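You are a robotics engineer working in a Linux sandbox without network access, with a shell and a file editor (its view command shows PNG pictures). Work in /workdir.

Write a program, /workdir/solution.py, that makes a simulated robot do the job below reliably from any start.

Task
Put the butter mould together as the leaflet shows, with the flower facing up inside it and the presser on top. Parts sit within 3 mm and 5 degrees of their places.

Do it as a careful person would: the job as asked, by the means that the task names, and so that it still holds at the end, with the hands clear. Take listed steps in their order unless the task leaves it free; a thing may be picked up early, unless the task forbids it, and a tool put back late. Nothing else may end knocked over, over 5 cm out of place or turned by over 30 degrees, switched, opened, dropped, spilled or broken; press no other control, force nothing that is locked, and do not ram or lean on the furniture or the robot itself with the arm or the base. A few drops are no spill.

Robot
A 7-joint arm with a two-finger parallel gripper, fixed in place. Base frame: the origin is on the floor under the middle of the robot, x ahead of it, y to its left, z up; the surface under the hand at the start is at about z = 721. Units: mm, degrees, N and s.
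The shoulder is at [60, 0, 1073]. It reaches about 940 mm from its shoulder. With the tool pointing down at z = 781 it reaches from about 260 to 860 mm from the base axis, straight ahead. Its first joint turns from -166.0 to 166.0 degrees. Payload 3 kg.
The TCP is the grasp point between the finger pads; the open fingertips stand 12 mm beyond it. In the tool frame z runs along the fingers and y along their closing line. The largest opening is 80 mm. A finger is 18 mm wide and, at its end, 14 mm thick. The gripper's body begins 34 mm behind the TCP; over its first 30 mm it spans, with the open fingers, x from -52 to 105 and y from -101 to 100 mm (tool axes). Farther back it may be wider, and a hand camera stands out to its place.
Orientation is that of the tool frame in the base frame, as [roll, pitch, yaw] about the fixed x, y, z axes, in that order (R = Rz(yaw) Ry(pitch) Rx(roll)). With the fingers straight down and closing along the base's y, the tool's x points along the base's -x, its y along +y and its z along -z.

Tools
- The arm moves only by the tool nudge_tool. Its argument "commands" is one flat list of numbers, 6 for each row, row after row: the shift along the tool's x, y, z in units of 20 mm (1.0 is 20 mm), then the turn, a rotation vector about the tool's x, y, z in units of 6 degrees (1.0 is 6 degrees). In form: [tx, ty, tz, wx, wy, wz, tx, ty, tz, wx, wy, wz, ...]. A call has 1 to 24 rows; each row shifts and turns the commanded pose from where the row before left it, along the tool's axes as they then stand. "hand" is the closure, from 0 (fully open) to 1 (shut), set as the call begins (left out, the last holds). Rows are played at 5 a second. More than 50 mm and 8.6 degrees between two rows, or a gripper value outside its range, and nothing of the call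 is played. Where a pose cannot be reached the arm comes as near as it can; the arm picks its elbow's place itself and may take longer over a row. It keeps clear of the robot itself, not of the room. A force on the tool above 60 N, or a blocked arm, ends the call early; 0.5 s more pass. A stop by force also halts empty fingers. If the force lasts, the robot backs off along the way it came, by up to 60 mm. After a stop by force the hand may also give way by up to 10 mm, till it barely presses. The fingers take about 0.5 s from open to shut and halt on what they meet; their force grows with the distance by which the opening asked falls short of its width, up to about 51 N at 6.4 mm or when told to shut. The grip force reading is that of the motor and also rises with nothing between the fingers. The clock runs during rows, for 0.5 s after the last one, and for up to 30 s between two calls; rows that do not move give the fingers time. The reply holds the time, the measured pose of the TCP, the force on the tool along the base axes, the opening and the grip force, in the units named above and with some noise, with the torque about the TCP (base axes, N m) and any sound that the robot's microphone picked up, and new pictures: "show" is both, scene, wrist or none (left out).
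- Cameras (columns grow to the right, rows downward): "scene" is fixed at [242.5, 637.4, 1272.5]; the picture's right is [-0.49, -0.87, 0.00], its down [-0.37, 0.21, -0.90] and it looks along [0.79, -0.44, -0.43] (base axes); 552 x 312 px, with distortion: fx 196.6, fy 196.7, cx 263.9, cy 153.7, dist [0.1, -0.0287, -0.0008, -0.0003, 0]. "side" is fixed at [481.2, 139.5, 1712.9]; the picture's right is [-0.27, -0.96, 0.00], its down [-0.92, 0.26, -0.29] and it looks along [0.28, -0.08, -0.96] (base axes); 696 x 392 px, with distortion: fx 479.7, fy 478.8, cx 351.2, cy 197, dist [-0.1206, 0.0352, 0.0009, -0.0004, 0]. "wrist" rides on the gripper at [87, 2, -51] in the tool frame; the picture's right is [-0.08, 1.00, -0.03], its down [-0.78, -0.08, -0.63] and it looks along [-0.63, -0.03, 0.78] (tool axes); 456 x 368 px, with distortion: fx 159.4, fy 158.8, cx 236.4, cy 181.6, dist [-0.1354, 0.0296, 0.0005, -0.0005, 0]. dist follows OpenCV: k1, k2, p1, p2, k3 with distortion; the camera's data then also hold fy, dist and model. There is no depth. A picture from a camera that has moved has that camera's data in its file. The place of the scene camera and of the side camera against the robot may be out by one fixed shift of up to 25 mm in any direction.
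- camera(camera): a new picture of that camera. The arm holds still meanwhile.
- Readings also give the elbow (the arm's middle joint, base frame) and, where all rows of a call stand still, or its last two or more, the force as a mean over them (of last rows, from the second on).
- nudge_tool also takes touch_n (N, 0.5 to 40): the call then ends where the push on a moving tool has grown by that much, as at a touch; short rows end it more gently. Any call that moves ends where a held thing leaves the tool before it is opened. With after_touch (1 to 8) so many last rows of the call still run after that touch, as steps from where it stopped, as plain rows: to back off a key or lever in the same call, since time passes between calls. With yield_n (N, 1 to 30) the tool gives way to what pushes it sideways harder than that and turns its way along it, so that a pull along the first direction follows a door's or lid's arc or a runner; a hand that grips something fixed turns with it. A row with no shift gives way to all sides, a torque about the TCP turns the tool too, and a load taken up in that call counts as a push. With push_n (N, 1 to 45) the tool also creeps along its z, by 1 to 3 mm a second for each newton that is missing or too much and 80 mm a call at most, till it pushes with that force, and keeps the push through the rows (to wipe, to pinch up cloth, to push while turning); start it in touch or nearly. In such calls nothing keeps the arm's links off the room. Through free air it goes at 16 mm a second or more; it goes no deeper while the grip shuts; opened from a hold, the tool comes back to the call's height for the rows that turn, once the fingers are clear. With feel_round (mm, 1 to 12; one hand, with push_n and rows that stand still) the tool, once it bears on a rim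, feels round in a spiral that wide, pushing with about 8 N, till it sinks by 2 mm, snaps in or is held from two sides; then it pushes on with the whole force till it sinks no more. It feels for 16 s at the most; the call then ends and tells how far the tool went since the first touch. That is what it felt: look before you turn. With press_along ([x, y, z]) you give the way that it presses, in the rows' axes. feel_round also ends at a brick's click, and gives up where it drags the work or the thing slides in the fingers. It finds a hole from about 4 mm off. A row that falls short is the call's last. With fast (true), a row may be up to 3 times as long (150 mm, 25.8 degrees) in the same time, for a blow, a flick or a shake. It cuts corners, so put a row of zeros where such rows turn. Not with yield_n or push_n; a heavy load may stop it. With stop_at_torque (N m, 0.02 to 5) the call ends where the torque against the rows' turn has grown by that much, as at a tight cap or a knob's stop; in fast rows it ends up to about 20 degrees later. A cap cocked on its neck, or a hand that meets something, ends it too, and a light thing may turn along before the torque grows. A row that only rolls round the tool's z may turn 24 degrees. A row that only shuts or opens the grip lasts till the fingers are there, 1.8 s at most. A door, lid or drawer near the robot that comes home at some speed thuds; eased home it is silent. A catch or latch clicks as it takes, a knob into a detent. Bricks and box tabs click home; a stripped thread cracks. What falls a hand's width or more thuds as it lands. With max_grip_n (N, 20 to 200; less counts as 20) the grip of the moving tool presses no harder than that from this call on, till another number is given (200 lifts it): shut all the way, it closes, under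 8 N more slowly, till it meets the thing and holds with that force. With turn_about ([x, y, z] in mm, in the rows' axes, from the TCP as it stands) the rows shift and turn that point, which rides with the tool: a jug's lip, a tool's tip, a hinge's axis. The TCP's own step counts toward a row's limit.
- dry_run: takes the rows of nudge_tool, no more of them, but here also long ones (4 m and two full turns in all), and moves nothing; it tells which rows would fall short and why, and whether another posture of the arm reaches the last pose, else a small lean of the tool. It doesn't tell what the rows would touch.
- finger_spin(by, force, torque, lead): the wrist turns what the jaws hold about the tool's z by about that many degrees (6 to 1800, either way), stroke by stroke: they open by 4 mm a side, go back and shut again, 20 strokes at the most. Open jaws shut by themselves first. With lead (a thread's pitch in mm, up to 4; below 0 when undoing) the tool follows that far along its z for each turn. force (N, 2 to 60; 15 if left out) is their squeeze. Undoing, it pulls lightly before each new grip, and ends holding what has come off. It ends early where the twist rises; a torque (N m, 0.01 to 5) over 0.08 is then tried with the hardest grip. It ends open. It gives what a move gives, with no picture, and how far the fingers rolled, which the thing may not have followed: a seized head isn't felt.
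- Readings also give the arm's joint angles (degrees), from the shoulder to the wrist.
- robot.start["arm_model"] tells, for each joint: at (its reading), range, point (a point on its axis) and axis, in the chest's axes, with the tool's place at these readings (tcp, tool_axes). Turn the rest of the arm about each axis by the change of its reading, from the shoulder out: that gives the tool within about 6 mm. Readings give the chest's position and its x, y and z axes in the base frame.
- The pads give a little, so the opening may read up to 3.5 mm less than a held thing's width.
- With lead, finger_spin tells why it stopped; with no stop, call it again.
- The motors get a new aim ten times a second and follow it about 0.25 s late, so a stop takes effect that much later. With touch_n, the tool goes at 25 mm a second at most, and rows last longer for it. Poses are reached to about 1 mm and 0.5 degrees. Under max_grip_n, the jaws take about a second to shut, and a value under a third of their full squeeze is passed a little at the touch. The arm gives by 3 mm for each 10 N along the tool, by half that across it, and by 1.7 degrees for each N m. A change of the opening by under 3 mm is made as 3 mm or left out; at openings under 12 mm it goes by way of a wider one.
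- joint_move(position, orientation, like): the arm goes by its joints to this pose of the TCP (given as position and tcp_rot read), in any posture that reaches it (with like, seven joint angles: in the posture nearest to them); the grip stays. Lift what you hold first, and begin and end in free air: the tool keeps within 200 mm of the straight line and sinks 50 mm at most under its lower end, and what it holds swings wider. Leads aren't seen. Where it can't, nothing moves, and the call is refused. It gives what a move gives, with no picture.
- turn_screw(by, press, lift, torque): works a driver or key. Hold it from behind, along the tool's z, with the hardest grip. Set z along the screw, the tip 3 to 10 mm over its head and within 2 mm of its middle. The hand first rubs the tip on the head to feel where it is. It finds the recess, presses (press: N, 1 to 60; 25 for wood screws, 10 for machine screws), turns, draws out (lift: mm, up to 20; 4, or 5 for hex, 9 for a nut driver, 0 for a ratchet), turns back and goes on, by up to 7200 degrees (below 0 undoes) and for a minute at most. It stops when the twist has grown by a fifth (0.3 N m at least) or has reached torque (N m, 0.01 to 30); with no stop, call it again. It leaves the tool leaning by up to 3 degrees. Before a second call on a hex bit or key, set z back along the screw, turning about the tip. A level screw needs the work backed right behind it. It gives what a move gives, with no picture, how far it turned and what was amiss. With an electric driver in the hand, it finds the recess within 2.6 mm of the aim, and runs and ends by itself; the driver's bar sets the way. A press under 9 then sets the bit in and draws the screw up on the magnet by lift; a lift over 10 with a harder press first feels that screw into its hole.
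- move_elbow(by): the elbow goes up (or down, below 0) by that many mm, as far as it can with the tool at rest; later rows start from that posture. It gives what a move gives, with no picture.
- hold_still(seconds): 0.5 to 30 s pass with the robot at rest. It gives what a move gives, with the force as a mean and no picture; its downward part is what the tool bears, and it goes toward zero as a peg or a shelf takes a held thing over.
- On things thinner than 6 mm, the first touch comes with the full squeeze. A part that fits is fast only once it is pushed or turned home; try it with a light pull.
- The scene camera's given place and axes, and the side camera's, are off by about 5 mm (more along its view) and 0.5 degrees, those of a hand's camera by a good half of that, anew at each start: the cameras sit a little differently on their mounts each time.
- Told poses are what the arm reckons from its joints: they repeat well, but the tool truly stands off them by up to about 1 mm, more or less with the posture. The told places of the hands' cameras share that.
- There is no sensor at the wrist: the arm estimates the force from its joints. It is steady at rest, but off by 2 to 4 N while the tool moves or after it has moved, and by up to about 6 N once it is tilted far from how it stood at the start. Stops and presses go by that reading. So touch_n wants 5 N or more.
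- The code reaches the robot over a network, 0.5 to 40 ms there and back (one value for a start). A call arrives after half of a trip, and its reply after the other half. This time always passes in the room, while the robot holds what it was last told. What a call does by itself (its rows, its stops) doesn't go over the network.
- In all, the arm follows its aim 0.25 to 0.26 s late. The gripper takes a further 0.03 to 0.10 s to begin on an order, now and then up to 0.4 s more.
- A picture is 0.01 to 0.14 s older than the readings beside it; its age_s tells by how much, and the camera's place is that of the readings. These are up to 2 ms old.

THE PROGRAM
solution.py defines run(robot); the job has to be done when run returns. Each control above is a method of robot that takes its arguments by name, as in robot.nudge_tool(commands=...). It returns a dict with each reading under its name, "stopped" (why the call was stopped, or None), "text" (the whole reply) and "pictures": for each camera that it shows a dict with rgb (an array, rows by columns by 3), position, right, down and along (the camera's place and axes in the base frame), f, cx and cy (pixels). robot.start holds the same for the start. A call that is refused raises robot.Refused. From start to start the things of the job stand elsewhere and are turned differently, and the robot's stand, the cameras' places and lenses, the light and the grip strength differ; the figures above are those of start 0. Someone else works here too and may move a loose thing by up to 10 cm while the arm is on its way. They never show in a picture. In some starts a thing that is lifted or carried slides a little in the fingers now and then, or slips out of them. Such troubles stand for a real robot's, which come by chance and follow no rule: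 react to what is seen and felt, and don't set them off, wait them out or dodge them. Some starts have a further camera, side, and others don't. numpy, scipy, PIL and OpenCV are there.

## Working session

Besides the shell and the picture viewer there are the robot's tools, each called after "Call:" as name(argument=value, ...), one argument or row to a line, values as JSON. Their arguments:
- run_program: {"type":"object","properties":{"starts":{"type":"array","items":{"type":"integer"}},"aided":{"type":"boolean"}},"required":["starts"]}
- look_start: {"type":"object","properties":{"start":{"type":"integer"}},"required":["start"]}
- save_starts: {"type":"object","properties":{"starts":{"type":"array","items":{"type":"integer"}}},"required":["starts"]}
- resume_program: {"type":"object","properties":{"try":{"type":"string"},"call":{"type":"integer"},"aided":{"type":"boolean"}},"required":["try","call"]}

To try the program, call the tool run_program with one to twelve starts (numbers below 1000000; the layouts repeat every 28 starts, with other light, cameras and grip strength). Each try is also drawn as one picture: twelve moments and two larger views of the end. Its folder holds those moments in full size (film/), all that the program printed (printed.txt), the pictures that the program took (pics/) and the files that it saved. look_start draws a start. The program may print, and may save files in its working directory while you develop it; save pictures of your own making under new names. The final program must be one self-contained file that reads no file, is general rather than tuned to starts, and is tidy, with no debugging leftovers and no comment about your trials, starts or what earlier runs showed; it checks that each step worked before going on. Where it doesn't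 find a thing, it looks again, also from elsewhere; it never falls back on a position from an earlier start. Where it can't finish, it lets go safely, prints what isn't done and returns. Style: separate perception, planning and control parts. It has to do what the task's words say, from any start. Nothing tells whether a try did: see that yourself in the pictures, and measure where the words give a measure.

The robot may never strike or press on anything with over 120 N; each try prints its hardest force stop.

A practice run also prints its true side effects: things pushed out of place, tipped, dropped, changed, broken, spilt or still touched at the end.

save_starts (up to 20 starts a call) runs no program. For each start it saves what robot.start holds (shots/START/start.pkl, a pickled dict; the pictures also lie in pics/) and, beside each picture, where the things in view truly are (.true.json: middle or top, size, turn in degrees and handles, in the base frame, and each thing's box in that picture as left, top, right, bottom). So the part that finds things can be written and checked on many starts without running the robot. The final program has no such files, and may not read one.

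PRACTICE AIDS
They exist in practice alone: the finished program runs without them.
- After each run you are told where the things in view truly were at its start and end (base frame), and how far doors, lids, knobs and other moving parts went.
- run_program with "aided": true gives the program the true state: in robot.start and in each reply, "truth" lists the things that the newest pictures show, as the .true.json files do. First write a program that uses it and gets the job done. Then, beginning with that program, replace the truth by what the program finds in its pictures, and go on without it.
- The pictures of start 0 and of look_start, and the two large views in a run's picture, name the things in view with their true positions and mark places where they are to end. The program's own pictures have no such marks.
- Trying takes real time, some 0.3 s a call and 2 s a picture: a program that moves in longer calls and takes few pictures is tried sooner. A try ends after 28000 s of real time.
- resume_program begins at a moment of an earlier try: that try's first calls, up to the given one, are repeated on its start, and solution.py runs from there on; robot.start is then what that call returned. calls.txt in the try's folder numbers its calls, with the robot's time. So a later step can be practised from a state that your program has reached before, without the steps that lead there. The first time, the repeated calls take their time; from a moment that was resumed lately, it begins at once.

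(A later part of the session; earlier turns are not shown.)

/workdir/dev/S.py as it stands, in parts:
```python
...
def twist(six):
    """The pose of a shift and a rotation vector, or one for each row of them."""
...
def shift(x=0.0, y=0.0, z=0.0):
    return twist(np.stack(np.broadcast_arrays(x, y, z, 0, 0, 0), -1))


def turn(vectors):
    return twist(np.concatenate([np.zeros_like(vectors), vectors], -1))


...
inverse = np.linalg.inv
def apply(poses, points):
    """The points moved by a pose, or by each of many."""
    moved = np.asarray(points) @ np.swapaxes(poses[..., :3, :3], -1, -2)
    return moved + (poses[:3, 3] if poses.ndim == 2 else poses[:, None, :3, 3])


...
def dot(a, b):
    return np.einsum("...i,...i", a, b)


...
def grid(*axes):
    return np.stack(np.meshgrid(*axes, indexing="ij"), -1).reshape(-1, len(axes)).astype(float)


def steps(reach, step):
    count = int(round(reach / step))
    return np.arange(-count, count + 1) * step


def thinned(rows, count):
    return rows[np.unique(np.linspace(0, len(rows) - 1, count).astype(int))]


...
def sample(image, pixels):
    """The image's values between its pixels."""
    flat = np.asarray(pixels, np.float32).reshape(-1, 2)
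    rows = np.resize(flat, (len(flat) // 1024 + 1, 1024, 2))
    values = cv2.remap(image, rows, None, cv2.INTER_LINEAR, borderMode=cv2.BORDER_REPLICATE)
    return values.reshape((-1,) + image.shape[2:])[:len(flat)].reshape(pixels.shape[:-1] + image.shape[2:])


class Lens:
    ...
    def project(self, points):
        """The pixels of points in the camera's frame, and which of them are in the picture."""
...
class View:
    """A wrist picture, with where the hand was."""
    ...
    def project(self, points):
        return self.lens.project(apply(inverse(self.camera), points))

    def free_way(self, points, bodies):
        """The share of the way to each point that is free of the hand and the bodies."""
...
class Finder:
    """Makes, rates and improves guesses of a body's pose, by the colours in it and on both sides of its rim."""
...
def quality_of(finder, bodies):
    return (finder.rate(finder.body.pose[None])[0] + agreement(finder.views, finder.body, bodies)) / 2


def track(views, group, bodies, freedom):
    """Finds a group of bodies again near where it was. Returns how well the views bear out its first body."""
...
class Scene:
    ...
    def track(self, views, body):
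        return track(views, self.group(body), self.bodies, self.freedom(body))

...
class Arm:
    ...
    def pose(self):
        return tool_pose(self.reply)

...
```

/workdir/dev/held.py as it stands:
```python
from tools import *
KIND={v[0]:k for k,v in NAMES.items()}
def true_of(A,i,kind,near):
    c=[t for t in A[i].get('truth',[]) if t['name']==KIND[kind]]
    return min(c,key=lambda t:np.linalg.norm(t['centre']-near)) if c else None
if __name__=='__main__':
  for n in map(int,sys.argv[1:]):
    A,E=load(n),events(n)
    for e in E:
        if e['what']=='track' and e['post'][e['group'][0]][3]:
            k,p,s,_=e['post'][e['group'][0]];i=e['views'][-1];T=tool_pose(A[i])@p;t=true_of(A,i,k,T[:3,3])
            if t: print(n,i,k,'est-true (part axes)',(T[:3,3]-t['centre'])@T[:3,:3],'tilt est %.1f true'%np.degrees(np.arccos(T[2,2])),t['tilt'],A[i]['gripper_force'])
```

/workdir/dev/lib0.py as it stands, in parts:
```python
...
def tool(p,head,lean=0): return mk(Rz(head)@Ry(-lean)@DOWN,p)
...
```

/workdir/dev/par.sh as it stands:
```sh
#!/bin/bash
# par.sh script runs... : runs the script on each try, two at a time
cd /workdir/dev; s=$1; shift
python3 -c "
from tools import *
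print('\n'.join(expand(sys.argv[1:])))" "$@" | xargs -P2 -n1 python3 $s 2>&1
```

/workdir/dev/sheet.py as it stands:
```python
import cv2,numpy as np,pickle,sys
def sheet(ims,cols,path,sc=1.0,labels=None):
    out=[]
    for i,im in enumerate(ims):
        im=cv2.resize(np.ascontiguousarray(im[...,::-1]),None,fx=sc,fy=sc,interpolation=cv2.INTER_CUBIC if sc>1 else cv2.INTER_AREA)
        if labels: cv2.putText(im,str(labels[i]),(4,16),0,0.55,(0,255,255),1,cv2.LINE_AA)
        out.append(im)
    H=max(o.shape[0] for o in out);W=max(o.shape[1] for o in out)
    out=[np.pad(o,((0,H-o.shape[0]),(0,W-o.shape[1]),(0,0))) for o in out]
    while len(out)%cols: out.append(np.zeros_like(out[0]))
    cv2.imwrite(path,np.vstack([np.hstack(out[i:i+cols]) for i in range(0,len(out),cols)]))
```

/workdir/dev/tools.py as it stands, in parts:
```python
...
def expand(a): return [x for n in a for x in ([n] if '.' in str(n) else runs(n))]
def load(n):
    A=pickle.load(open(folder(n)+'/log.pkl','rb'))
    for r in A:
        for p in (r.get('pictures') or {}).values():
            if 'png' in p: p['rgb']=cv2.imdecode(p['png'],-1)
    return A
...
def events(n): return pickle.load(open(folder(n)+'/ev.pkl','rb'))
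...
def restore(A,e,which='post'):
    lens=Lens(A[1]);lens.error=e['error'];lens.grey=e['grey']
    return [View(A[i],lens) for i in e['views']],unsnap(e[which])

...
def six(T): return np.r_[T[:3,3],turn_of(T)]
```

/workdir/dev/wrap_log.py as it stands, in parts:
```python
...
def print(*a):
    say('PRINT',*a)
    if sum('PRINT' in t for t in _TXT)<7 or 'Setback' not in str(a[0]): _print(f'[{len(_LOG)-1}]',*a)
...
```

```bash
cd /workdir && grep -h "stop" runs/00[789]*/say.txt | sed 's/^\[[0-9]*\] *stop //' | cut -c1-50 | sed 's/[0-9.]\+/N/g' | sort | uniq -c; cd dev; python3 -c "
from tools import *
A=load('9.15')
for i in (119,120,133,134,148,149):
    r=A[i];print(i,r['call'][0],{k:(len(v)//6 if k=='commands' else v) for k,v in r['call'][1].items()},r['stopped'],r['finger_gap'],r['gripper_force'],r['position'],r['time'])
print(A[134]['text'])
print([k for k in A[134]])
"; cat slide.py; cat det.py | head -40
```

```text
     12 [N N]   stop stopped in row N: the force on
     55 [N N]   stop stopped in row N: the force on 
     22 [N N]   stop stopped in row N: the force on t
     36 [N N]   stop stopped in row N: the force on th
      1 [N N]   stop stopped in row N: the held thin
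      1 [N N]   stop stopped in row N: the held thing
      4 stopped in row N: the force on the tool changed b
      4 stopped in row N: the force on the tool changed by
      3 stopped in row N: the held thing left the tool; th
119 nudge_tool {'commands': 1} None 12.6 23.7 [688.4, 130.4, 823.4] 251.3
120 nudge_tool {'commands': 9, 'touch_n': 10} stopped in row 6: the held thing left the tool; the commanded pose is now the measured one 0.0 18.8 [690.1, 130.8, 816.7] 253.3
133 nudge_tool {'commands': 3} None 26.6 24.5 [793.6, 148.9, 795.2] 285.5
134 nudge_tool {'commands': 21, 'show': 'wrist'} stopped in row 4: the held thing left the tool; the commanded pose is now the measured one 0.0 18.3 [783.5, 148.3, 886.3] 286.8
148 nudge_tool {'commands': 3} None 26.6 24.1 [791.9, 147.7, 795.2] 321.7
149 nudge_tool {'commands': 21, 'show': 'wrist'} stopped in row 4: the held thing left the tool; the commanded pose is now the measured one 0.0 18.4 [781.8, 147.9, 887.0] 323.0
time: 286.8
position: [783.5, 148.3, 886.3]
tcp_rot: [179.9, 0.2, 156.0]
ft_force: [1.6, -0.3, 0.3]
wrist_torque: [0.15, 0.17, 0.02]
finger_gap: 0.0
gripper_force: 18.3
joint angles: [35.2, 51.3, -33.6, 76.5, 29.6, 60.7, 21.2]
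elbow: [323.0, 129.8, 1216.9]
joints allow a turn about the tool's z of: [100.0, -250.0]
chest position: [-0.3, -0.1, 1073.0]
chest axes: [[1.0, 0.0, 0.0001], [0.0, 1.0, 0.0], [-0.0001, 0.0, 1.0]]
stopped in row 4: the held thing left the tool; the commanded pose is now the measured one
['stopped', 'text', 'time', 'position', 'tcp_rot', 'ft_force', 'wrist_torque', 'finger_gap', 'gripper_force', 'joint angles', 'elbow', "joints allow a turn about the tool's z of", 'chest position', 'chest axes', 'stopped in row 4', 'truth', 'pictures', 'call']
from tools import *
from held import true_of
for n in expand(sys.argv[1:]):
    A,E=load(n),events(n)
    for e in E:
        if e['what']!='grip': continue
        k,p,s,_=e['post'][e['group'][0]];i=e['views'][0];g=A[i]['finger_gap'];out=[];last=None;i0=i
        while i<len(A) and 'finger_gap' in A[i] and abs(A[i]['finger_gap']-g)<3:
            T=tool_pose(A[i]);t=true_of(A,i,k,(T@p)[:3,3])
            if t:
                d=apply(inverse(T@p),np.array(t['centre']))
                if last is None or np.abs(d-last[0]).max()>1.8 or abs(t['tilt']-last[1])>1: out.append(f"{i}:{d.round(1)}t{t['tilt']}");last=d,t['tilt']
            i+=1
        print(n,k,g,*out)
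from tools import *
import time
for n in expand(sys.argv[1:]):
    A,E=load(n),events(n);e=[e for e in E if e['what']=='survey'][0]
    V,B=restore(A,e);lens=V[0].lens;lens.error=np.eye(4)
    t0=time.process_time();sc=Scene(lens);lens.grey=sc.table.grey(V[:3]);sc.table.chart(V[:3],[]);sc.table.clutter=sc.table.clutter*0
    out=[]
    def rep(k,q):
        b=sc.bodies[-1];c=[o[1] for o in true_things(A,e['views'][-1]+1) if o[0]==k]
        d=lambda p:min([np.linalg.norm((o-p[:3,3])[:2]) for o in c],default=-1)
        wrong=max([x for x,p in sc.found if d(p)>12 or p[2,2]<.9],default=0)
        out.append(f'{k[:5]} {q:.2f}/{wrong:.2f}'+(f' [{d(b.pose):.0f}]' if d(b.pose)>2.5 or b.kind!=k else '')+(' TILT' if b.pose[2,2]<.9 else ''))
    rep('board',sc.search(V[:3],'board'))
    calibrate(V[:6],sc.bodies,(12,9,7,5,5));calibrate(V,sc.bodies,(9,7,5,5,3,2,2,1.5));sc.table.height=sc.board.middle[2]-sc.board.half[2]
    out.append(f'dz {sc.board.middle[2]-B[0].middle[2]:.1f} ds {(sc.size/B[0].size-1)*100:.1f}')
    for k in sc.missing(): rep(k,sc.search(V[:6],k))
    e0=lens.error;calibrate(V,[b for b in sc.bodies if b.kind!='leaflet'],(3,2,1.5,1.5));t=[o[2] for o in true_things(A,e['views'][-1]+1) if o[0]=='board'][0]
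    sc.table.height=sc.board.middle[2]-sc.board.half[2];sc.table.chart(V,sc.bodies)
    out.append(f"| {apart(e0,lens.error)[0]:.1f} dz {sc.table.height-t['foot_top_z'][0]:.1f}")
    h=sc.relief().widened[0][::5,::5]-sc.table.height;im=np.dstack([np.clip(h*2+40*(h>1),0,255),sc.table.top*60,sc.table.bare*120]).astype(np.uint8)[::-1,::-1]
    pickle.dump((im,[(b.kind,b.pose,b.size,False) for b in sc.bodies],lens.error,lens.grey,sc.table.__dict__),open(f'/tmp/det_{n}.pkl','wb'))
    print(n,*out,f'{time.process_time()-t0:.0f}s',flush=True)
```

```bash
cd /workdir/dev; python3 -c "
from tools import *
for n in expand([6,7,8,9]):
    A=load(n);print(n,np.median([r['gripper_force'] for r in A if 'finger_gap' in r and r['gripper_force']>8] or [0]),end=' | ')
"; python3 slide.py 7.9 9.15 2>&1 | cut -c1-260 | head -24
```

```text
6.0 51.1 | 7.1 42.0 | 7.3 58.9 | 7.4 51.0 | 7.5 27.0 | 7.7 28.05 | 7.9 36.0 | 8.8 42.0 | 8.10 30.0 | 8.11 24.0 | 8.12 33.9 | 8.13 38.0 | 8.14 20.0 | 8.15 0.0 | 8.16 53.95 | 8.17 62.0 | 8.18 21.0 | 8.19 50.9 | 9.2 0.0 | 9.6 0.0 | 9.15 23.6 | 7.9 plate 47.1 19:[-0.7  0.4 -0. ]t0
7.9 side 12.0 32:[-0.7 -0.6  0. ]t0
7.9 side 12.0 45:[ 0.7  0.7 -0. ]t0
7.9 end 9.9 58:[-0.9 -0.3  0.1]t0
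7.9 end 9.9 72:[-0.2  0.1  0.1]t0
7.9 yoke 12.9 86:[-0.5  0.6  0. ]t0
9.15 plate 46.4 26:[-0.  -0.2  0.7]t0
9.15 side 11.5 39:[ 0.2 -0.3  0.4]t0
9.15 side 11.5 52:[ 0.2 -0.7  0.4]t0
9.15 end 9.7 65:[-0.3 -0.2  0.4]t0
9.15 end 9.7 79:[-0.3 -0.2  0.4]t0
9.15 yoke 13.0 93:[0.2 0.2 0. ]t0
9.15 yoke 13.0 106:[-0.1 -0.1  1. ]t1 108:[ 0.2 -0.1 -4.9]t0
9.15 presser 26.6 132:[-0.   0.7  0.5]t0
9.15 presser 26.6 147:[-0.3 -0.4  0.5]t0
```

```bash
cd /workdir/dev; cat held.py; cat crops.py; cat faces.py | head -50
```

```text
from tools import *
KIND={v[0]:k for k,v in NAMES.items()}
def true_of(A,i,kind,near):
    c=[t for t in A[i].get('truth',[]) if t['name']==KIND[kind]]
    return min(c,key=lambda t:np.linalg.norm(t['centre']-near)) if c else None
if __name__=='__main__':
  for n in map(int,sys.argv[1:]):
    A,E=load(n),events(n)
    for e in E:
        if e['what']=='track' and e['post'][e['group'][0]][3]:
            k,p,s,_=e['post'][e['group'][0]];i=e['views'][-1];T=tool_pose(A[i])@p;t=true_of(A,i,k,T[:3,3])
            if t: print(n,i,k,'est-true (part axes)',(T[:3,3]-t['centre'])@T[:3,:3],'tilt est %.1f true'%np.degrees(np.arccos(T[2,2])),t['tilt'],A[i]['gripper_force'])
from tools import *
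ims=[];lab=[]
for n in sys.argv[1:]:
    A,E=load(n),events(n);seen=set()
    for j,e in enumerate(E):
        if e['what']!='grip': continue
        k=e['post'][e['group'][0]][0]
        if k in seen: continue
        seen.add(k)
        for ee in (e,E[j+1]):
            im=A[ee['views'][0]]['pictures']['wrist']['rgb'];w=90 if k in('plate','presser') else 45;c=int(View(A[ee['views'][0]],Lens(A[1])).project(tool_pose(A[ee['views'][0]])[:3,3])[0][0])
            ims.append(cv2.resize(im[20:320,c-w:c+w],None,fx=1.4,fy=1.4,interpolation=cv2.INTER_CUBIC))
    lab.append(np.hstack(ims));ims=[]
cv2.imwrite('/workdir/v/a.png',np.vstack(lab)[...,::-1])
from tools import *
def key(kind,n,d):
    n=n.copy();n[0]=abs(n[0])
    if kind!='side': n[1]=abs(n[1])
    if kind=='presser' and min(n[0],n[1])>0.01: n=np.array([np.hypot(n[0],n[1]),9,n[2]])
    return (kind,)+tuple(float(x)+0.0 for x in n.round(2))+(round(float(d),1),)
def faces(sets,reach=2.5):
    """sets: list of (views,bodies,free6). Joint linear solve for face offsets."""
    idx={};sig=[]
    def col(k,s):
        if k not in idx: idx[k]=len(sig);sig.append(s)
        return idx[k]
    rows=[];ms=[];ws=[]
    for si,(V,bodies,use,free) in enumerate(sets):
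      for i,v in enumerate(V):
        for j,b in enumerate(use):
            o=Outline(v,b,bodies)
            if not len(o.points): continue
            o.measure(reach);P,G=o.slopes();m=o.misses()
            sh=b.shape;ii=[np.argmin(((sh.points-p)**2).sum(1)) for p in o.points]
            T=b.pose_in(v)
            ec=-effect(v.camera,P,G);eb=effect(T,P,G);et=-effect(v.tool,P,G)
            pol=np.sign((sample(v.rgb,o.found+1.5*o.normals)-sample(v.rgb,o.found-1.5*o.normals)).sum(1))
            w=o.worth*np.clip(o.contrast/.12,0,1)**2
            for q,k in enumerate(ii):
                a,c=sh.normals_a[k],sh.normals_b[k];D=np.linalg.pinv(np.array([a,c]));g=G[q]@T[:3,:3]@D*b.size
                r={}
                for n,gg in((a,g[0]),(c,g[1])):
                    d=n@sh.points[k];outer=np.abs(n).max()>.999 and abs(d-np.abs(n)@sh.high)<.01
                    cc=col(key(b.kind,n,d),(0.02 if (n[2]<-.9 or (b.kind=="board" and n[2]>.9)) else 1) if outer else 2);r[cc]=r.get(cc,0)+gg
                for u in range(6):
                    r[col(('cam',id(v.lens),u),3 if u<3 else .4)]=ec[q,u]
                    r[col(('v',si,i,u),.3 if u<3 else .04)]=et[q,u]
                    if u in(0,1,5) or free: r[col(('b',si,j,u),5)]=eb[q,u]
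                r[col(('z',si),5)]=G[q,2];r[col(('bias',id(v.lens)),1)]=pol[q]
                rows.append(r);ms.append(m[q]);ws.append(w[q])
    import scipy.sparse as sp
    A=sp.csr_matrix(([x for r in rows for x in r.values()],([i for i,r in enumerate(rows) for _ in r],[c for r in rows for c in r])))
    ms=np.array(ms);ws=np.array(ws);x=np.zeros(len(sig))
    for c in(2,1.5,1,.7,.5,.5,.5):
        W=ws/(1+((ms-A@x)/c)**2)**2
        H=(A.T@sp.diags(W)@A).toarray()+np.diag(1/np.square(sig));x=np.linalg.solve(H,A.T@(W*ms))
    sd=np.sqrt(np.diag(np.linalg.inv(H)))
    print('rms',np.sqrt((W*(ms-A@x)**2).sum()/W.sum()))
    for k in sorted(idx,key=str):
        if k[0] not in('v','b') and sd[idx[k]]<.6 and sig[idx[k]]>.05: print(k,'%.2f +- %.2f'%(x[idx[k]],sd[idx[k]]))
    return idx,x
if __name__=='__main__':
    V,bodies=pickle.load(open('/workdir/dev/cal23.pkl','rb'))
    for b in bodies: b.shape=SHAPES[b.kind];b.size=0.9937;b.pose[2,3]=719.3+b.half[2]+(6*b.size if b.kind in('side','end') else 0)
```

```bash
cd /workdir/dev; cat > h2.py <<'E'
from tools import *
for n in expand(sys.argv[1:]):
    A,E=load(n),events(n);out=[]
    sv=[e for e in E if e['what']=='survey'][0]
    grey=sv.get('grey')
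    if grey is None: grey=pickle.load(open(f'/tmp/det_{n}.pkl','rb'))[3]
    for j,e in enumerate(E[:-2]):
        if e['what']!='grip' or E[j+1]['what']!='track': continue
        e1=dict(E[j+1]);e1['grey']=grey
        V,B=restore(A,e1);h=[b for b in B if b.held]
        if not h: continue
        if E[j+2]['what']=='track' and any(b[3] for b in E[j+2]['post']): V.append(View(A[E[j+2]['views'][0]],V[0].lens))
        h=h[0];p0=h.pose.copy();row=[n,h.kind]
        for off in ([0,0,0,0,0,0],[0,0,-5,0,0,0],[0,0,-2,0,4,0]):
            h.pose=twist(off)@p0;f=Finder(V,h,B);q0=quality_of(f,B);q=track(V,[h],B,(1,.05,4,.05,3,.05))
            d=six(h.pose@inverse(p0));row.append(f'| {q0:.2f} {q-q0:+.2f} {d[[0,2,4]].round(1)}')
        print(*row,flush=True)
E
ls /tmp/det_* | head -3; timeout 560 ./par.sh h2.py 7.1 7.3 7.4 7.5 7.7 8.11 8.13 8.14 8.16 8.17 8.18 9.15 | sort -k2,2 -s
```

```text
/tmp/det_6.0.pkl
/tmp/det_7.1.pkl
/tmp/det_7.3.pkl
7.3 end | 0.68 +0.15 [-1.2  2.5 -6.7] | 0.55 +0.31 [-1.6  0.1  0.1] | 0.69 +0.12 [-1.4  1.6 -3.9]
7.1 end | 0.79 +0.05 [-0.6  0.3 -1.5] | 0.71 +0.13 [-0.8  0.4 -1.3] | 0.77 +0.07 [-0.5  0.3 -1.8]
7.3 end | 0.74 +0.04 [-0.8 -0.2 -1.1] | 0.58 +0.23 [-1.6  2.7 -4.3] | 0.66 +0.06 [-0.4 -2.3  3. ]
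7.1 end | 0.77 +0.00 [-0.1  0.9 -0.5] | 0.73 +0.12 [-0.1 -1.  -4. ] | 0.72 +0.12 [-1.2 -1.2 -0.7]
7.4 end | 0.82 +0.01 [-0.4  0.4 -1.4] | 0.63 +0.21 [ 0.6  0.8 -4.4] | 0.68 +0.16 [ 1.8  0.4 -6.4]
7.5 end | 0.72 +0.05 [-0.8  1.  -0.8] | 0.65 +0.21 [-2.4  2.9  0.2] | 0.68 +0.21 [-1.  3. -3.]
7.4 end | 0.72 +0.13 [-0.6  1.4 -4.2] | 0.62 +0.23 [-0.8  1.6 -4. ] | 0.68 +0.16 [-0.8  1.6 -4. ]
7.5 end | 0.80 +0.10 [-3.7  1.7  4. ] | 0.70 +0.22 [-1.6  1.9 -0.4] | 0.73 +0.18 [-2.1  4.2 -2.4]
7.7 end | 0.65 +0.17 [-0.2  4.6 -7.5] | 0.56 +0.29 [ 1.4  3.4 -8.6] | 0.62 +0.17 [  1.6   4.6 -10.2]
8.11 end | 0.72 +0.04 [-1.2  0.4  0.1] | 0.57 +0.22 [-1.9  3.5 -2.8] | 0.66 +0.10 [-1.4 -1.1  2.9]
7.7 end | 0.77 -0.00 [-0.4  0.3 -1.2] | 0.58 +0.20 [-0.8  3.3 -3.2] | 0.69 +0.09 [-0.9  3.4 -3.1]
8.11 end | 0.55 +0.09 [ 0.3  3.6 -7.8] | 0.46 +0.33 [-0.7  1.7 -3.8] | 0.58 +0.21 [-1.2  0.7 -1.1]
8.13 end | 0.85 +0.01 [-0.4 -0.2 -0.1] | 0.66 +0.22 [-0.5 -0.2 -0. ] | 0.79 +0.11 [-0.9  0.7 -1.7]
8.13 end | 0.76 +0.06 [-0.9 -0.1 -0. ] | 0.64 +0.21 [-0.9  2.1 -3.9] | 0.70 +0.16 [-0.3  2.2 -5. ]
8.14 end | 0.87 +0.02 [-0.3  0.2  0. ] | 0.58 +0.22 [ 1.6  0.3 -4.6] | 0.75 +0.10 [-0.8 -0.7  2.9]
8.14 end | 0.51 +0.25 [  1.6  -2.  -10.4] | 0.38 +0.27 [  2.1  -0.3 -15.3] | 0.50 +0.08 [-2.1  0.6 19.9]
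8.16 end | 0.51 +0.14 [  2.5   5.5 -13.2] | 0.47 +0.13 [ -0.4   6.9 -10.4] | 0.48 +0.16 [ 0.1  5.5 -9.3]
8.16 end | 0.61 +0.14 [ 0.6  4.1 -8.3] | 0.49 +0.23 [-0.4  5.8 -8.6] | 0.55 +0.15 [  2.2   5.3 -12.4]
8.17 end | 0.38 +0.21 [ 0.2  2.6 -8.2] | 0.30 +0.33 [-0.8  3.5 -7. ] | 0.39 +0.23 [-3.4  1.6 -2.2]
8.17 end | 0.67 +0.17 [ 1.6  1.9 -7.2] | 0.56 +0.26 [ 1.6  2.1 -7.4] | 0.62 +0.20 [ 1.2  2.1 -6.8]
8.18 end | 0.36 +0.28 [-5.9  4.7  1.9] | 0.29 +0.44 [-3.8  3.8 -2.2] | 0.35 +0.41 [-3.9  3.9 -2.1]
8.18 end | 0.57 +0.30 [-1.4  1.8 -3.6] | 0.45 +0.40 [-2.4  1.3 -0.5] | 0.55 +0.31 [-3.3  2.1  0. ]
9.15 end | 0.57 +0.16 [-1.1  2.2 -3.7] | 0.49 +0.25 [ 2.3  1.7 -9.8] | 0.56 +0.14 [-2.5  2.3 -0.3]
9.15 end | 0.62 +0.11 [-0.3  1.5 -3.8] | 0.49 +0.27 [-0.8  2.1 -3.6] | 0.61 +0.12 [ 1.   2.  -6.8]
7.1 plate | 0.35 +0.42 [ 0.7 -2.3 -0.5] | 0.45 +0.40 [ 0.1 -2.4 -0.1] | 0.63 +0.24 [ 0.9 -3.9 -2.4]
7.3 plate | 0.71 +0.07 [-0.3 -0.3  2.4] | 0.49 +0.21 [-1.8 -1.6  2.6] | 0.68 +0.10 [-0.3 -0.6  2.9]
7.4 plate | 0.67 +0.17 [-0.3 -0.9  0.1] | 0.34 +0.50 [-0.4 -0.7  0.1] | 0.47 +0.37 [-0.7 -0.4 -0.1]
7.5 plate | 0.84 +0.05 [-0.1 -0.6 -0.7] | 0.27 +0.62 [-0.2 -0.6 -0.7] | 0.65 +0.11 [-0.4 -0.   2.2]
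7.7 plate | 0.81 -0.04 [-0.8  0.4 -0.7] | 0.33 +0.46 [ 0.2 -0.6  0.3] | 0.45 +0.37 [-0.6  0.1 -0.4]
8.11 plate | 0.74 +0.10 [-0.1 -0.7 -0.1] | 0.30 +0.55 [ 1.1 -1.3 -0.1] | 0.38 +0.42 [ 0.7 -0.8 -0.3]
8.13 plate | 0.65 +0.05 [ 0.7  0.2 -0.2] | 0.41 +0.34 [-2.   1.4 -4. ] | 0.60 +0.16 [-2.   1.5 -3.9]
8.14 plate | 0.75 +0.03 [ 0.8 -0.2  0.1] | 0.18 +0.61 [ 0.2  0.4 -0.2] | 0.39 +0.39 [-0.   0.6 -0.3]
8.16 plate | 0.64 +0.11 [ 0.9 -1.8  0.6] | 0.27 +0.51 [ 0.6 -1.4  0.3] | 0.42 +0.36 [ 0.7 -1.5  0.4]
8.17 plate | 0.84 +0.02 [-0.5  0.1  0.4] | 0.32 +0.51 [-3.5 -0.1  0.9] | 0.60 +0.20 [-0.4 -0.3  1.2]
8.18 plate | 0.60 +0.17 [-0.6 -0.5 -0.6] | 0.20 +0.54 [-0.7 -0.5 -0.8] | 0.36 +0.42 [-0.7 -0.5 -0.6]
9.15 plate | 0.74 +0.08 [ 1.1 -1.6 -1.9] | 0.46 +0.35 [ 1.1 -1.6 -2. ] | 0.70 +0.12 [ 1.1 -1.6 -2. ]
7.3 presser | 0.69 +0.10 [-0.1 -0.6 -0.9] | 0.44 +0.34 [ 3.7 -2.2 -6.9] | 0.60 +0.16 [ 3.3 -2.1 -6.6]
7.1 presser | 0.68 +0.13 [ 0.1 -2.   0.7] | 0.37 +0.43 [ 0.2 -2.1  0.6] | 0.64 +0.17 [ 0.1 -2.   0.7]
7.4 presser | 0.80 +0.00 [ 0.3 -0.1 -0.2] | 0.38 +0.41 [ 0.8 -0.2 -0.5] | 0.54 +0.23 [ 0.5 -0.  -0.3]
7.5 presser | 0.83 +0.01 [-0.2  0.2 -0.2] | 0.57 +0.27 [-0.7  0.3  0. ] | 0.59 +0.24 [-0.8  0.4  0.2]
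7.7 presser | 0.79 +0.01 [-0.5  0.7  0.1] | 0.49 +0.30 [-0.5  0.8  0.1] | 0.56 +0.24 [-0.7  0.9  0.3]
8.11 presser | 0.82 +0.01 [-1.3  0.2  0.5] | 0.35 +0.47 [-1.2  0.2  0.3] | 0.55 +0.30 [-1.   0.   0.4]
8.13 presser | 0.86 +0.00 [-0.5 -0.1  0.2] | 0.30 +0.57 [-0.3 -0.2 -0. ] | 0.55 +0.31 [-0.4 -0.3  0.3]
8.14 presser | 0.78 +0.02 [-0.7  0.4 -0.2] | 0.25 +0.59 [-0.4  0.2 -0.3] | 0.42 +0.39 [-0.5  0.3 -0.3]
8.16 presser | 0.82 +0.00 [ 0.2 -0.3 -0.4] | 0.48 +0.32 [ 3.2 -1.4 -2.9] | 0.63 +0.15 [ 0.7 -0.5  2.6]
8.17 presser | 0.83 +0.00 [-0.4  0.4  0.1] | 0.31 +0.54 [-0.3  0.3  0.1] | 0.50 +0.31 [-0.5 -0.3  0.7]
8.18 presser | 0.77 +0.08 [-1.3  0.1  0.4] | 0.32 +0.54 [-1.5  0.1  0.6] | 0.51 +0.34 [-1.4  0.2  0.4]
7.3 side | 0.33 +0.35 [-0.3 -0.7 -0.1] | 0.32 +0.12 [-0.6 -4.8  0.4] | 0.31 +0.37 [-0.3 -0.7 -0.1]
7.1 side | 0.61 +0.08 [-0.3 -0.5 -0. ] | 0.48 +0.01 [ 0.2 -5.3 -0.3] | 0.48 +0.03 [-0.3 -2.2  3.7]
7.3 side | 0.36 +0.13 [-1.   3.7  0.3] | 0.38 +0.38 [-0.6 -3.5 -3.1] | 0.35 +0.43 [-0.3 -0.1 -0.3]
7.1 side | 0.56 +0.16 [-0.6 -0.9 -0.1] | 0.48 +0.26 [-0.8 -1.2  0.3] | 0.50 +0.23 [-0.6 -0.9 -0.1]
7.4 side | 0.54 +0.12 [ 0.3 -1.2 -0. ] | 0.35 +0.32 [ 0.3 -1.3  0.1] | 0.33 +0.35 [-0.1 -2.4 -2.5]
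7.5 side | 0.39 +0.12 [-0.2  2.7  0.6] | 0.49 -0.02 [ 0.3 -7.3 -0.5] | 0.46 +0.11 [ -0.1 -12.3 -11.3]
7.4 side | 0.46 +0.14 [ 0.3 -2.9 -0.7] | 0.44 +0.05 [-0.2 -3.1 -0. ] | 0.31 +0.14 [-0.3 -2.3  1.9]
7.5 side | 0.33 +0.16 [-0.4  3.   0.2] | 0.38 +0.05 [ 0.5 -6.8 -0. ] | 0.39 +0.04 [-0.6 -4.6  2.4]
7.7 side | 0.57 +0.20 [-0.7 -0.1 -0.1] | 0.46 +0.24 [-0.9  0.7  0.1] | 0.45 +0.32 [-0.5 -0.3 -0.3]
8.11 side | 0.34 +0.07 [-0.4  0.3 -0.9] | 0.37 +0.01 [-0.1 -4.5  0.2] | 0.38 +0.01 [-0.1 -2.   4. ]
7.7 side | 0.75 +0.02 [-0.2 -0.4 -0.4] | 0.53 +0.21 [-0.6 -0.7  0.2] | 0.46 +0.31 [-0.4  0.1 -0.1]
8.11 side | 0.40 +0.11 [-0.4  0.8 -0.8] | 0.43 +0.31 [-1.  -0.4 -0. ] | 0.45 +0.10 [-1.1 -0.6 -2. ]
8.13 side | 0.57 +0.12 [0.2 1.1 0.1] | 0.45 +0.06 [ 0.5 -4.4  0.6] | 0.45 +0.03 [-0.  -3.6  2.7]
8.14 side | 0.31 +0.13 [-0.1  1.4  0. ] | 0.27 +0.05 [-0.7 -2.8  1.6] | 0.23 +0.22 [-0.4  2.9  0.2]
8.13 side | 0.65 +0.11 [ 0.3 -0.3 -0.4] | 0.50 +0.23 [-0.1 -0.5  0.1] | 0.45 +0.00 [-0.3 -1.4  4.3]
8.14 side | 0.50 +0.14 [-0.1 -0.4 -0.3] | 0.24 +0.39 [-0.1 -0.5 -0.3] | 0.26 +0.37 [-0.2 -0.4 -0.3]
8.16 side | 0.38 +0.35 [-0.9 -2.2 -1.2] | 0.51 +0.15 [-0.9 -3.  -1.7] | 0.44 +0.28 [-0.7 -3.2 -2.1]
8.17 side | 0.36 +0.22 [-1.  -0.9 -1.7] | 0.31 +0.14 [-1.3 -5.7 -5.8] | 0.37 +0.12 [-0.7 -0.5 -1.8]
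8.16 side | 0.21 +0.19 [ 0.3 -4.4 -0.6] | 0.33 +0.07 [ 0.7 -4.3 -1.2] | 0.26 +0.14 [ 0.3 -4.4 -0.6]
8.17 side | 0.36 +0.09 [-0.6  1.2 -0.7] | 0.34 +0.03 [-0.3 -5.1 -0.2] | 0.37 -0.00 [-0.3 -3.   3.3]
8.18 side | 0.46 +0.23 [-0.4  0.5  0.1] | 0.38 +0.36 [-0.4  0.3  0.1] | 0.40 +0.27 [-0.4  0.7 -0.2]
8.18 side | 0.37 +0.13 [-0.4  0.3 -0.8] | 0.36 +0.13 [-1.3  0.8 -1.4] | 0.40 +0.06 [ 0.  -2.   3.8]
9.15 side | 0.45 +0.32 [ 0.2 -1.5 -0. ] | 0.48 +0.33 [-0.4 -1.7 -1.4] | 0.33 +0.49 [-0.2 -1.3 -0.7]
9.15 side | 0.68 +0.10 [-0.3 -1.5 -1.2] | 0.40 +0.39 [-0.7 -0.6  0.2] | 0.41 +0.37 [-0.7  0.3  1.1]
7.3 yoke | 0.75 +0.00 [ 0.1 -0.4 -0.5] | 0.57 +0.21 [ 0.3  0.8 -2.3] | 0.61 +0.18 [ 0.2  0.5 -1.9]
7.1 yoke | 0.54 +0.10 [-1.4  1.5 -0.9] | 0.41 +0.23 [-0.9  0.7 -1.1] | 0.42 +0.27 [-0.9  0.6 -1.1]
7.3 yoke | 0.72 +0.02 [ 0.5 -0.8 -0.2] | 0.51 +0.23 [ 4.9  1.1 -8.4] | 0.61 +0.21 [ 2.5  0.4 -4.6]
7.1 yoke | 0.57 +0.20 [ 0.6  5.6 -1.3] | 0.46 +0.31 [ 1.2  4.7 -2.5] | 0.53 +0.24 [ 1.8  3.5 -4.5]
7.4 yoke | 0.77 +0.01 [-0.5  1.7 -0.5] | 0.57 +0.20 [-0.2  1.  -0.5] | 0.65 +0.12 [-0.5  1.5 -0. ]
7.5 yoke | 0.57 +0.18 [-0.   3.5 -5.4] | 0.39 +0.35 [ 0.  4. -6.] | 0.48 +0.18 [-0.6  0.4 -1. ]
7.4 yoke | 0.81 -0.00 [ 0.1  0.4 -1.9] | 0.57 +0.23 [ 0.1  0.4 -1.7] | 0.67 +0.15 [-0.  -0.1 -0.5]
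7.5 yoke | 0.62 +0.17 [-1.5  0.7 -0.5] | 0.66 +0.09 [-2.   2.4 -0.8] | 0.62 +0.10 [-2.6  2.9 -0.2]
7.7 yoke | 0.74 +0.05 [-0.3  0.  -0.5] | 0.62 +0.20 [ 1.4  4.5 -6.4] | 0.61 +0.20 [-2.3  2.7  0.5]
8.11 yoke | 0.66 +0.11 [-1.8  3.8 -0. ] | 0.46 +0.28 [-0.7  4.2 -2.7] | 0.54 +0.24 [-1.9  4.   0.1]
7.7 yoke | 0.72 +0.09 [-0.7  3.8 -4.7] | 0.54 +0.17 [-0.4  6.8 -8.9] | 0.69 +0.12 [-0.7  3.9 -4.9]
8.11 yoke | 0.59 +0.09 [ 0.9  2.7 -5.1] | 0.44 +0.27 [-1.2  3.6 -1.7] | 0.50 +0.16 [-0.2 -0.4 -0.5]
8.13 yoke | 0.68 +0.10 [ 0.5  3.5 -6.4] | 0.50 +0.27 [ 0.1  3.1 -5.5] | 0.51 +0.29 [ 0.3  3.1 -5.7]
8.14 yoke | 0.70 +0.07 [ 1.2  3.3 -6.4] | 0.52 +0.20 [-0.4 -0.  -0.2] | 0.60 +0.11 [-0.1  0.1 -0.4]
8.13 yoke | 0.67 +0.09 [-0.9  2.6 -4.1] | 0.51 +0.27 [-0.9  2.3 -3.6] | 0.62 +0.13 [-1.1  3.  -4.5]
8.14 yoke | 0.71 +0.06 [-0.5  1.4 -1.5] | 0.41 +0.36 [-0.6  1.5 -1.5] | 0.59 +0.17 [-0.7  2.  -2.2]
8.16 yoke | 0.70 +0.01 [-0.1 -0.4 -0.4] | 0.46 +0.23 [-0.3 -0.7  0.3] | 0.58 +0.11 [-0.3 -0.7  0.4]
8.16 yoke | 0.76 +0.05 [ 0.5  2.  -2.5] | 0.56 +0.21 [ 0.2  0.1 -0.4] | 0.64 +0.17 [ 0.3  1.7 -1.9]
8.17 yoke | 0.62 +0.08 [-0.7  6.7 -3.8] | 0.48 +0.14 [-0.4 -1.9  1.9] | 0.58 +0.16 [-1.4  3.2 -0.5]
8.17 yoke | 0.53 +0.09 [-0.2 -0.8 -0.3] | 0.39 +0.25 [ 2.2 -0.2 -5.4] | 0.36 +0.28 [ 1.8 -0.3 -4.8]
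8.18 yoke | 0.61 +0.16 [-0.5  2.  -4.4] | 0.47 +0.31 [-0.4  2.1 -4.7] | 0.51 +0.23 [-0.2  3.3 -6.5]
8.18 yoke | 0.68 +0.02 [ 0.1 -0.5 -0.9] | 0.52 +0.21 [ 0.   2.9 -5.4] | 0.62 +0.10 [-0.4  2.5 -4.8]
9.15 yoke | 0.79 +0.01 [-0.2  0.1 -1. ] | 0.52 +0.29 [-0.3  0.4 -0.9] | 0.61 +0.25 [ 0.1  1.4 -2.9]
9.15 yoke | 0.48 +0.29 [-0.1  6.9 -3.8] | 0.37 +0.36 [-0.5  5.3 -1.2] | 0.42 +0.33 [-0.5  5.4 -1.3]
```

```bash
cd /workdir/dev; cat > h3.py <<'E'
from tools import *
def grain(v,eps=0.02,s=0.7):
    L=cv2.GaussianBlur(np.log(v.rgb.mean(2)+10),(0,0),s)
    g=np.dstack(np.gradient(L))
    return g/np.sqrt(dot(g,g)+eps**2)[...,None]
def slide(ref,view,part,bodies,mode):
    lens=ref.lens
    rays=lens.rays.reshape(-1,3)*250;pts=apply(ref.camera,rays)
    share=ref.free_way(pts,[part]);own=share<ref.free_way(pts,[b for b in bodies if b is not part])
    own=cv2.erode(own.reshape(lens.rays.shape[:2]).astype(np.uint8),np.ones((mode[0],)*2)).ravel()>0
    g=grain(ref,mode[1]).reshape(-1,2)
    idx=np.flatnonzero(own);idx=thinned(idx,3000)
    P=apply(lens.mount,rays[idx]*share[idx,None]);g=g[idx]
    dp=grid(np.arange(-4,16,1.),steps(10,1.))
    T=shift(*np.outer(dp[:,0],-ref.tool[2,:3]).T)@shift(z=4)@turn(np.outer(dp[:,1],Y))@shift(z=-4)
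    pix,ins=lens.project(apply(inverse(lens.mount)@T,P))
    h=sample(grain(view,mode[1]),pix)
    c=dot(h,g)
    sc=c.sum(1)/np.sqrt(dot(h,h).sum(1)*dot(g,g).sum())
    z=(np.abs(dp).max(1)<1.1)
    return dp[sc.argmax()],sc[z].max(),sc[np.abs(dp).max(1)>2.5].max()
for n in expand(sys.argv[1:]):
    A,E=load(n),events(n);out=[]
    sv=[e for e in E if e['what']=='survey'][0]
    for j,e in enumerate(E[:-2]):
        if e['what']!='grip' or E[j+1]['what']!='track': continue
        e1=dict(E[j+2]) if E[j+2]['what']=='track' and any(b[3] for b in E[j+2]['post']) else dict(E[j+1]);e1['grey']=None
        V,B=restore(A,e1);h=[b for b in B if b.held]
        if not h: continue
        h=h[0];row=[n,h.kind];ref=View(A[e['views'][0]],V[0].lens)
        for mode in ((1,.02),(5,.02),(5,.008)):
            d,a,b=slide(ref,V[0],h,B,mode);row.append(f'| {d[0]:.0f} {d[1]:.0f} {a:.2f} {b-a:+.2f}')
        print(*row,flush=True)
E
timeout 560 ./par.sh h3.py 7.1 7.3 7.5 7.7 8.11 8.14 8.16 8.17 8.18 9.15 | sort -k2,2 -s
```

```text
          ~~~~~^^^^^^^^^^^^^^^^^^^
    idx=np.flatnonzero(own);idx=thinned(idx,3000)
                                ~~~~~~~^^^^^^^^^^
           ~~~~^^^^^^^^^^^^^^^^^^^^^^^^^^^^^^^^^^^^^^^^^^^^^^^^^^^^^^^^^^^^^
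  File "/workdir/dev/S.py", line 115, in thinned
  File "/workdir/dev/h3.py", line 32, in <module>
  File "/workdir/dev/h3.py", line 12, in slide
Traceback (most recent call last):
7.1 end | 1 2 0.61 +0.02 | 1 2 0.55 +0.01 | 1 2 0.54 -0.00
7.3 end | 1 2 0.69 -0.04 | 0 0 0.72 -0.06 | 0 0 0.71 -0.06
7.1 end | 0 0 0.77 -0.03 | 0 0 0.72 -0.06 | 0 0 0.68 -0.05
7.3 end | 0 0 0.67 -0.01 | 0 0 0.66 -0.04 | 0 0 0.61 -0.02
7.5 end | 0 0 0.70 -0.02 | 0 0 0.72 -0.03 | 0 0 0.68 -0.01
7.5 end | 0 0 0.69 -0.03 | 0 0 0.66 -0.07 | 0 0 0.61 -0.06
7.7 end | -1 -2 0.71 -0.01 | -1 -2 0.61 -0.01 | -1 -2 0.59 -0.00
8.11 end | 0 0 0.74 -0.01 | 0 0 0.75 -0.04 | 0 0 0.67 -0.03
8.11 end | 0 0 0.74 -0.07 | 0 0 0.79 -0.10 | 0 0 0.73 -0.09
8.14 end | 1 2 0.79 -0.02 | 0 0 0.83 -0.08 | 0 0 0.81 -0.07
8.14 end | 1 2 0.59 +0.01 | 1 2 0.58 +0.01 | 1 2 0.58 -0.01
8.16 end | 0 0 0.55 -0.00 | 0 0 0.56 -0.03 | 0 0 0.50 -0.02
8.16 end | -1 -1 0.56 -0.06 | 0 0 0.57 -0.08 | 0 0 0.53 -0.07
8.17 end | 1 2 0.64 -0.01 | 1 2 0.65 -0.03 | 0 1 0.61 -0.02
8.17 end | 0 0 0.68 -0.02 | 1 2 0.66 -0.02 | 1 2 0.61 -0.01
8.18 end | 1 2 0.58 -0.02 | 0 0 0.56 -0.02 | 0 0 0.49 -0.01
8.18 end | 0 0 0.68 -0.08 | 0 0 0.64 -0.12 | 0 0 0.59 -0.10
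9.15 end | 1 2 0.59 +0.00 | 1 2 0.56 -0.02 | 1 2 0.51 -0.03
9.15 end | 1 2 0.57 -0.01 | 0 0 0.60 -0.08 | 0 0 0.54 -0.07
IndexError: index -1 is out of bounds for axis 0 with size 0
7.1 plate | 0 0 0.93 -0.28 | 0 0 0.93 -0.27 | 0 0 0.90 -0.24
7.3 plate | 4 -6 0.33 +0.10 | 4 -5 0.34 +0.10 | 4 -6 0.34 +0.09
7.5 plate | 0 0 0.89 -0.24 | 0 0 0.89 -0.26 | 0 0 0.85 -0.23
7.7 plate | 0 0 0.92 -0.27 | 0 0 0.93 -0.31 | 0 0 0.90 -0.28
8.11 plate | 0 0 0.63 -0.14 | 0 0 0.61 -0.13 | 0 0 0.56 -0.11
8.14 plate | 0 0 0.83 -0.25 | 0 0 0.81 -0.24 | 0 0 0.79 -0.21
8.16 plate | 0 0 0.81 -0.31 | 0 0 0.80 -0.32 | 0 0 0.74 -0.26
8.17 plate | 0 0 0.83 -0.24 | 0 0 0.84 -0.25 | 0 0 0.78 -0.23
8.18 plate | 0 0 0.74 -0.35 | 0 0 0.74 -0.35 | 0 0 0.66 -0.27
9.15 plate | 0 0 0.92 -0.20 | 0 0 0.92 -0.19 | 0 0 0.87 -0.17
7.1 presser | 0 1 0.70 -0.00 | -2 -4 0.73 +0.00 | -2 -4 0.66 +0.00
7.3 presser | 0 0 0.72 -0.11 | 0 0 0.73 -0.11 | 0 0 0.69 -0.10
7.5 presser | 0 -1 0.72 -0.05 | 1 -1 0.71 -0.06 | 1 -1 0.69 -0.06
8.11 presser | 0 0 0.76 -0.20 | 0 0 0.73 -0.17 | 0 0 0.68 -0.15
8.14 presser | 0 0 0.88 -0.19 | 0 0 0.87 -0.20 | 0 0 0.84 -0.18
8.16 presser | 0 0 0.81 -0.18 | 0 0 0.81 -0.13 | 0 0 0.78 -0.12
8.17 presser | 0 0 0.79 -0.21 | 0 0 0.77 -0.17 | 0 0 0.74 -0.16
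8.18 presser | 0 0 0.83 -0.20 | 0 0 0.83 -0.21 | 0 0 0.80 -0.19
    return rows[np.unique(np.linspace(0, len(rows) - 1, count).astype(int))]
7.1 side | 0 0 0.69 -0.11 | 0 0 0.68 -0.11 | 0 0 0.65 -0.08
7.3 side | 0 0 0.82 -0.14 | 0 0 0.86 -0.15 | 0 0 0.83 -0.13
7.1 side | 0 0 0.68 -0.08 | 0 0 0.65 -0.09 | 0 0 0.58 -0.07
7.3 side | 0 0 0.84 -0.10 | 0 0 0.82 -0.10 | 0 0 0.75 -0.07
7.5 side | 0 0 0.88 -0.14 | 0 0 0.88 -0.13 | 0 0 0.83 -0.10
7.7 side | 0 0 0.74 -0.04 | 0 0 0.76 -0.06 | 0 0 0.70 -0.05
7.5 side | 0 0 0.82 -0.07 | 0 0 0.84 -0.08 | 0 0 0.78 -0.07
7.7 side | 0 0 0.77 -0.08 | 0 0 0.74 -0.08 | 0 0 0.71 -0.06
8.11 side | 0 0 0.67 -0.18 | 0 0 0.68 -0.18 | 0 0 0.60 -0.13
8.11 side | 0 0 0.68 -0.17 | 0 0 0.70 -0.21 | 0 0 0.60 -0.16
8.14 side | 0 0 0.82 -0.07 | 0 0 0.81 -0.07 | 0 0 0.76 -0.06
8.14 side | 0 0 0.80 -0.18 | 0 0 0.78 -0.20 | 0 0 0.71 -0.16
8.16 side | 0 0 0.86 -0.10 | 0 0 0.86 -0.08 | 0 0 0.81 -0.07
8.16 side | 0 0 0.74 -0.14 | 0 0 0.73 -0.12 | 0 0 0.64 -0.11
8.17 side | 0 0 0.70 -0.09 | 0 0 0.70 -0.07 | 0 0 0.65 -0.06
8.17 side | 0 0 0.65 -0.05 | 0 0 0.60 -0.02 | 0 0 0.53 -0.01
8.18 side | 0 0 0.76 -0.25 | 0 0 0.76 -0.26 | 0 0 0.71 -0.23
8.18 side | 0 0 0.78 -0.21 | 0 0 0.76 -0.23 | 0 0 0.66 -0.17
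9.15 side | 0 0 0.85 -0.17 | 0 0 0.86 -0.15 | 0 0 0.81 -0.12
9.15 side | 0 0 0.87 -0.15 | 0 0 0.84 -0.16 | 0 0 0.78 -0.13
7.1 yoke | 0 -1 0.65 -0.05 | 0 -1 0.74 -0.04 | 0 -1 0.72 -0.04
7.3 yoke | 0 0 0.74 -0.08 | 0 0 0.82 -0.07 | 0 0 0.81 -0.07
7.1 yoke | 3 -1 0.52 +0.20 | 3 -1 0.62 +0.18 | 3 -1 0.60 +0.16
7.3 yoke | 0 -1 0.71 -0.05 | 1 1 0.77 -0.03 | 1 1 0.76 -0.02
7.5 yoke | 0 0 0.54 -0.03 | 0 0 0.57 -0.02 | 1 1 0.57 -0.01
7.5 yoke | 0 1 0.73 -0.02 | 0 1 0.81 -0.03 | 0 1 0.79 -0.03
8.11 yoke | 0 -1 0.47 -0.02 | 0 -1 0.53 -0.04 | 0 -1 0.53 -0.03
8.11 yoke | -1 0 0.37 -0.04 | 0 -1 0.38 -0.03 | 0 -1 0.36 -0.04
8.14 yoke | 0 0 0.64 -0.05 | 0 0 0.77 -0.07 | 0 0 0.76 -0.06
8.14 yoke | -1 -2 0.52 -0.01 | 0 0 0.64 -0.03 | 0 -1 0.63 -0.02
8.16 yoke | 0 -1 0.41 -0.04 | 1 1 0.44 -0.03 | 1 1 0.40 -0.03
8.16 yoke | 0 -1 0.45 -0.05 | 0 -1 0.54 -0.02 | 0 -1 0.52 -0.02
8.17 yoke | 2 4 0.51 +0.01 | -1 -1 0.57 -0.00 | -1 -1 0.56 -0.01
8.17 yoke | 0 -1 0.42 -0.06 | -1 -1 0.48 -0.05 | -1 -1 0.43 -0.04
8.18 yoke | 0 1 0.51 -0.02 | 1 2 0.54 -0.02 | 1 2 0.51 -0.01
8.18 yoke | 0 0 0.56 -0.05 | 0 0 0.62 -0.05 | 0 0 0.60 -0.05
9.15 yoke | 0 0 0.54 -0.06 | 1 1 0.68 -0.02 | 1 1 0.65 -0.02
9.15 yoke | 5 0 0.30 +0.22 | 5 0 0.38 +0.26 | 5 0 0.41 +0.23
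    d,a,b=slide(ref,V[0],h,B,mode);row.append(f'| {d[0]:.0f} {d[1]:.0f} {a:.2f} {b-a:+.2f}')
```

```bash
cd /workdir/dev; python3 slide.py 7.1 7.3 7.7 2>&1 | cut -c1-200; grep -h "MOVE plate" ../runs/007_start3/say.txt | cut -c1-200
```

```text
7.1 plate 43.7 18:[-1.5 -0.1 -2.7]t0
7.1 side 11.2 31:[-0.4  1.  -3. ]t0 38:[-0.3 -0.8 -2.9]t0
7.1 side 11.2 50:[ 0.8 -0.8 -3. ]t0
7.1 end 9.4 63:[ 1.4  0.  -3.2]t0
7.1 end 9.4 76:[ 0.4  0.2 -2.2]t0
7.1 yoke 11.9 89:[-1.3  1.1 -3. ]t2 94:[-0.1 -0.7 -2.7]t1
7.1 yoke 12.1 117:[ 2.7  0.1 -3. ]t2 119:[ 2.   1.1 -5.9]t1
7.1 presser 24.7 145:[-0.4  0.  -2.9]t0 147:[-1.3 -0.9 -2. ]t32 148:[-0.7 -0.8 -2.6]t0
7.3 plate 44.8 28:[-1.   1.3 -0.8]t0 30:[ 0.6 -0.4 -2.8]t3
7.3 side 11.4 43:[-0.2  0.7 -1.2]t0
7.3 side 11.4 57:[ 0.2 -0.6 -1.3]t0
7.3 end 9.5 70:[ 0.4  0.9 -0.6]t0
7.3 end 8.6 83:[-0.2  1.  -0.5]t0
7.3 yoke 12.0 96:[-0.5  1.  -1.2]t0
7.3 yoke 12.0 109:[-0.  -0.6 -1.2]t1
7.3 presser 25.8 122:[-0.6  1.1 -1.1]t0 124:[ 0.4 -0.7 -0.6]t5 125:[ 0.5  0.1 -1.1]t0
7.7 plate 43.7 19:[0.9 1.2 0.2]t0
7.7 side 11.1 32:[ 0.7 -0.4  0.5]t0
7.7 side 11.1 45:[-0.5  0.9  0.5]t0 50:[ 1.4  0.4 -0.4]t0
7.7 end 9.2 58:[-0.3  0.5  0.2]t0
7.7 end 8.4 71:[-0.5  0.5  0.2]t0
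7.7 yoke 12.2 84:[0.2 1.5 0.2]t1
7.7 yoke 11.9 97:[0.2 1.2 0.2]t1
7.7 presser 25.4 121:[ 0.2 -0.2 -0.3]t0
[13 None] MOVE plate at [846. 247. 736.] grip [15.9   0.    9.87] lean 20.00 20.00 roll 0.00 open 65.45 post [ 706.   23.   47. -109.] [530.   1.  51.   1.] to board cpu 0.18
[23 None] MOVE plate at [834. 329. 736.] grip [ 5.13  0.   14.1 ] lean 21.48 20.00 roll 8.00 open 65.45 post [ 714.   20.   44. -106.] [519.   1.  50.   1.] to board cpu 0.14
```

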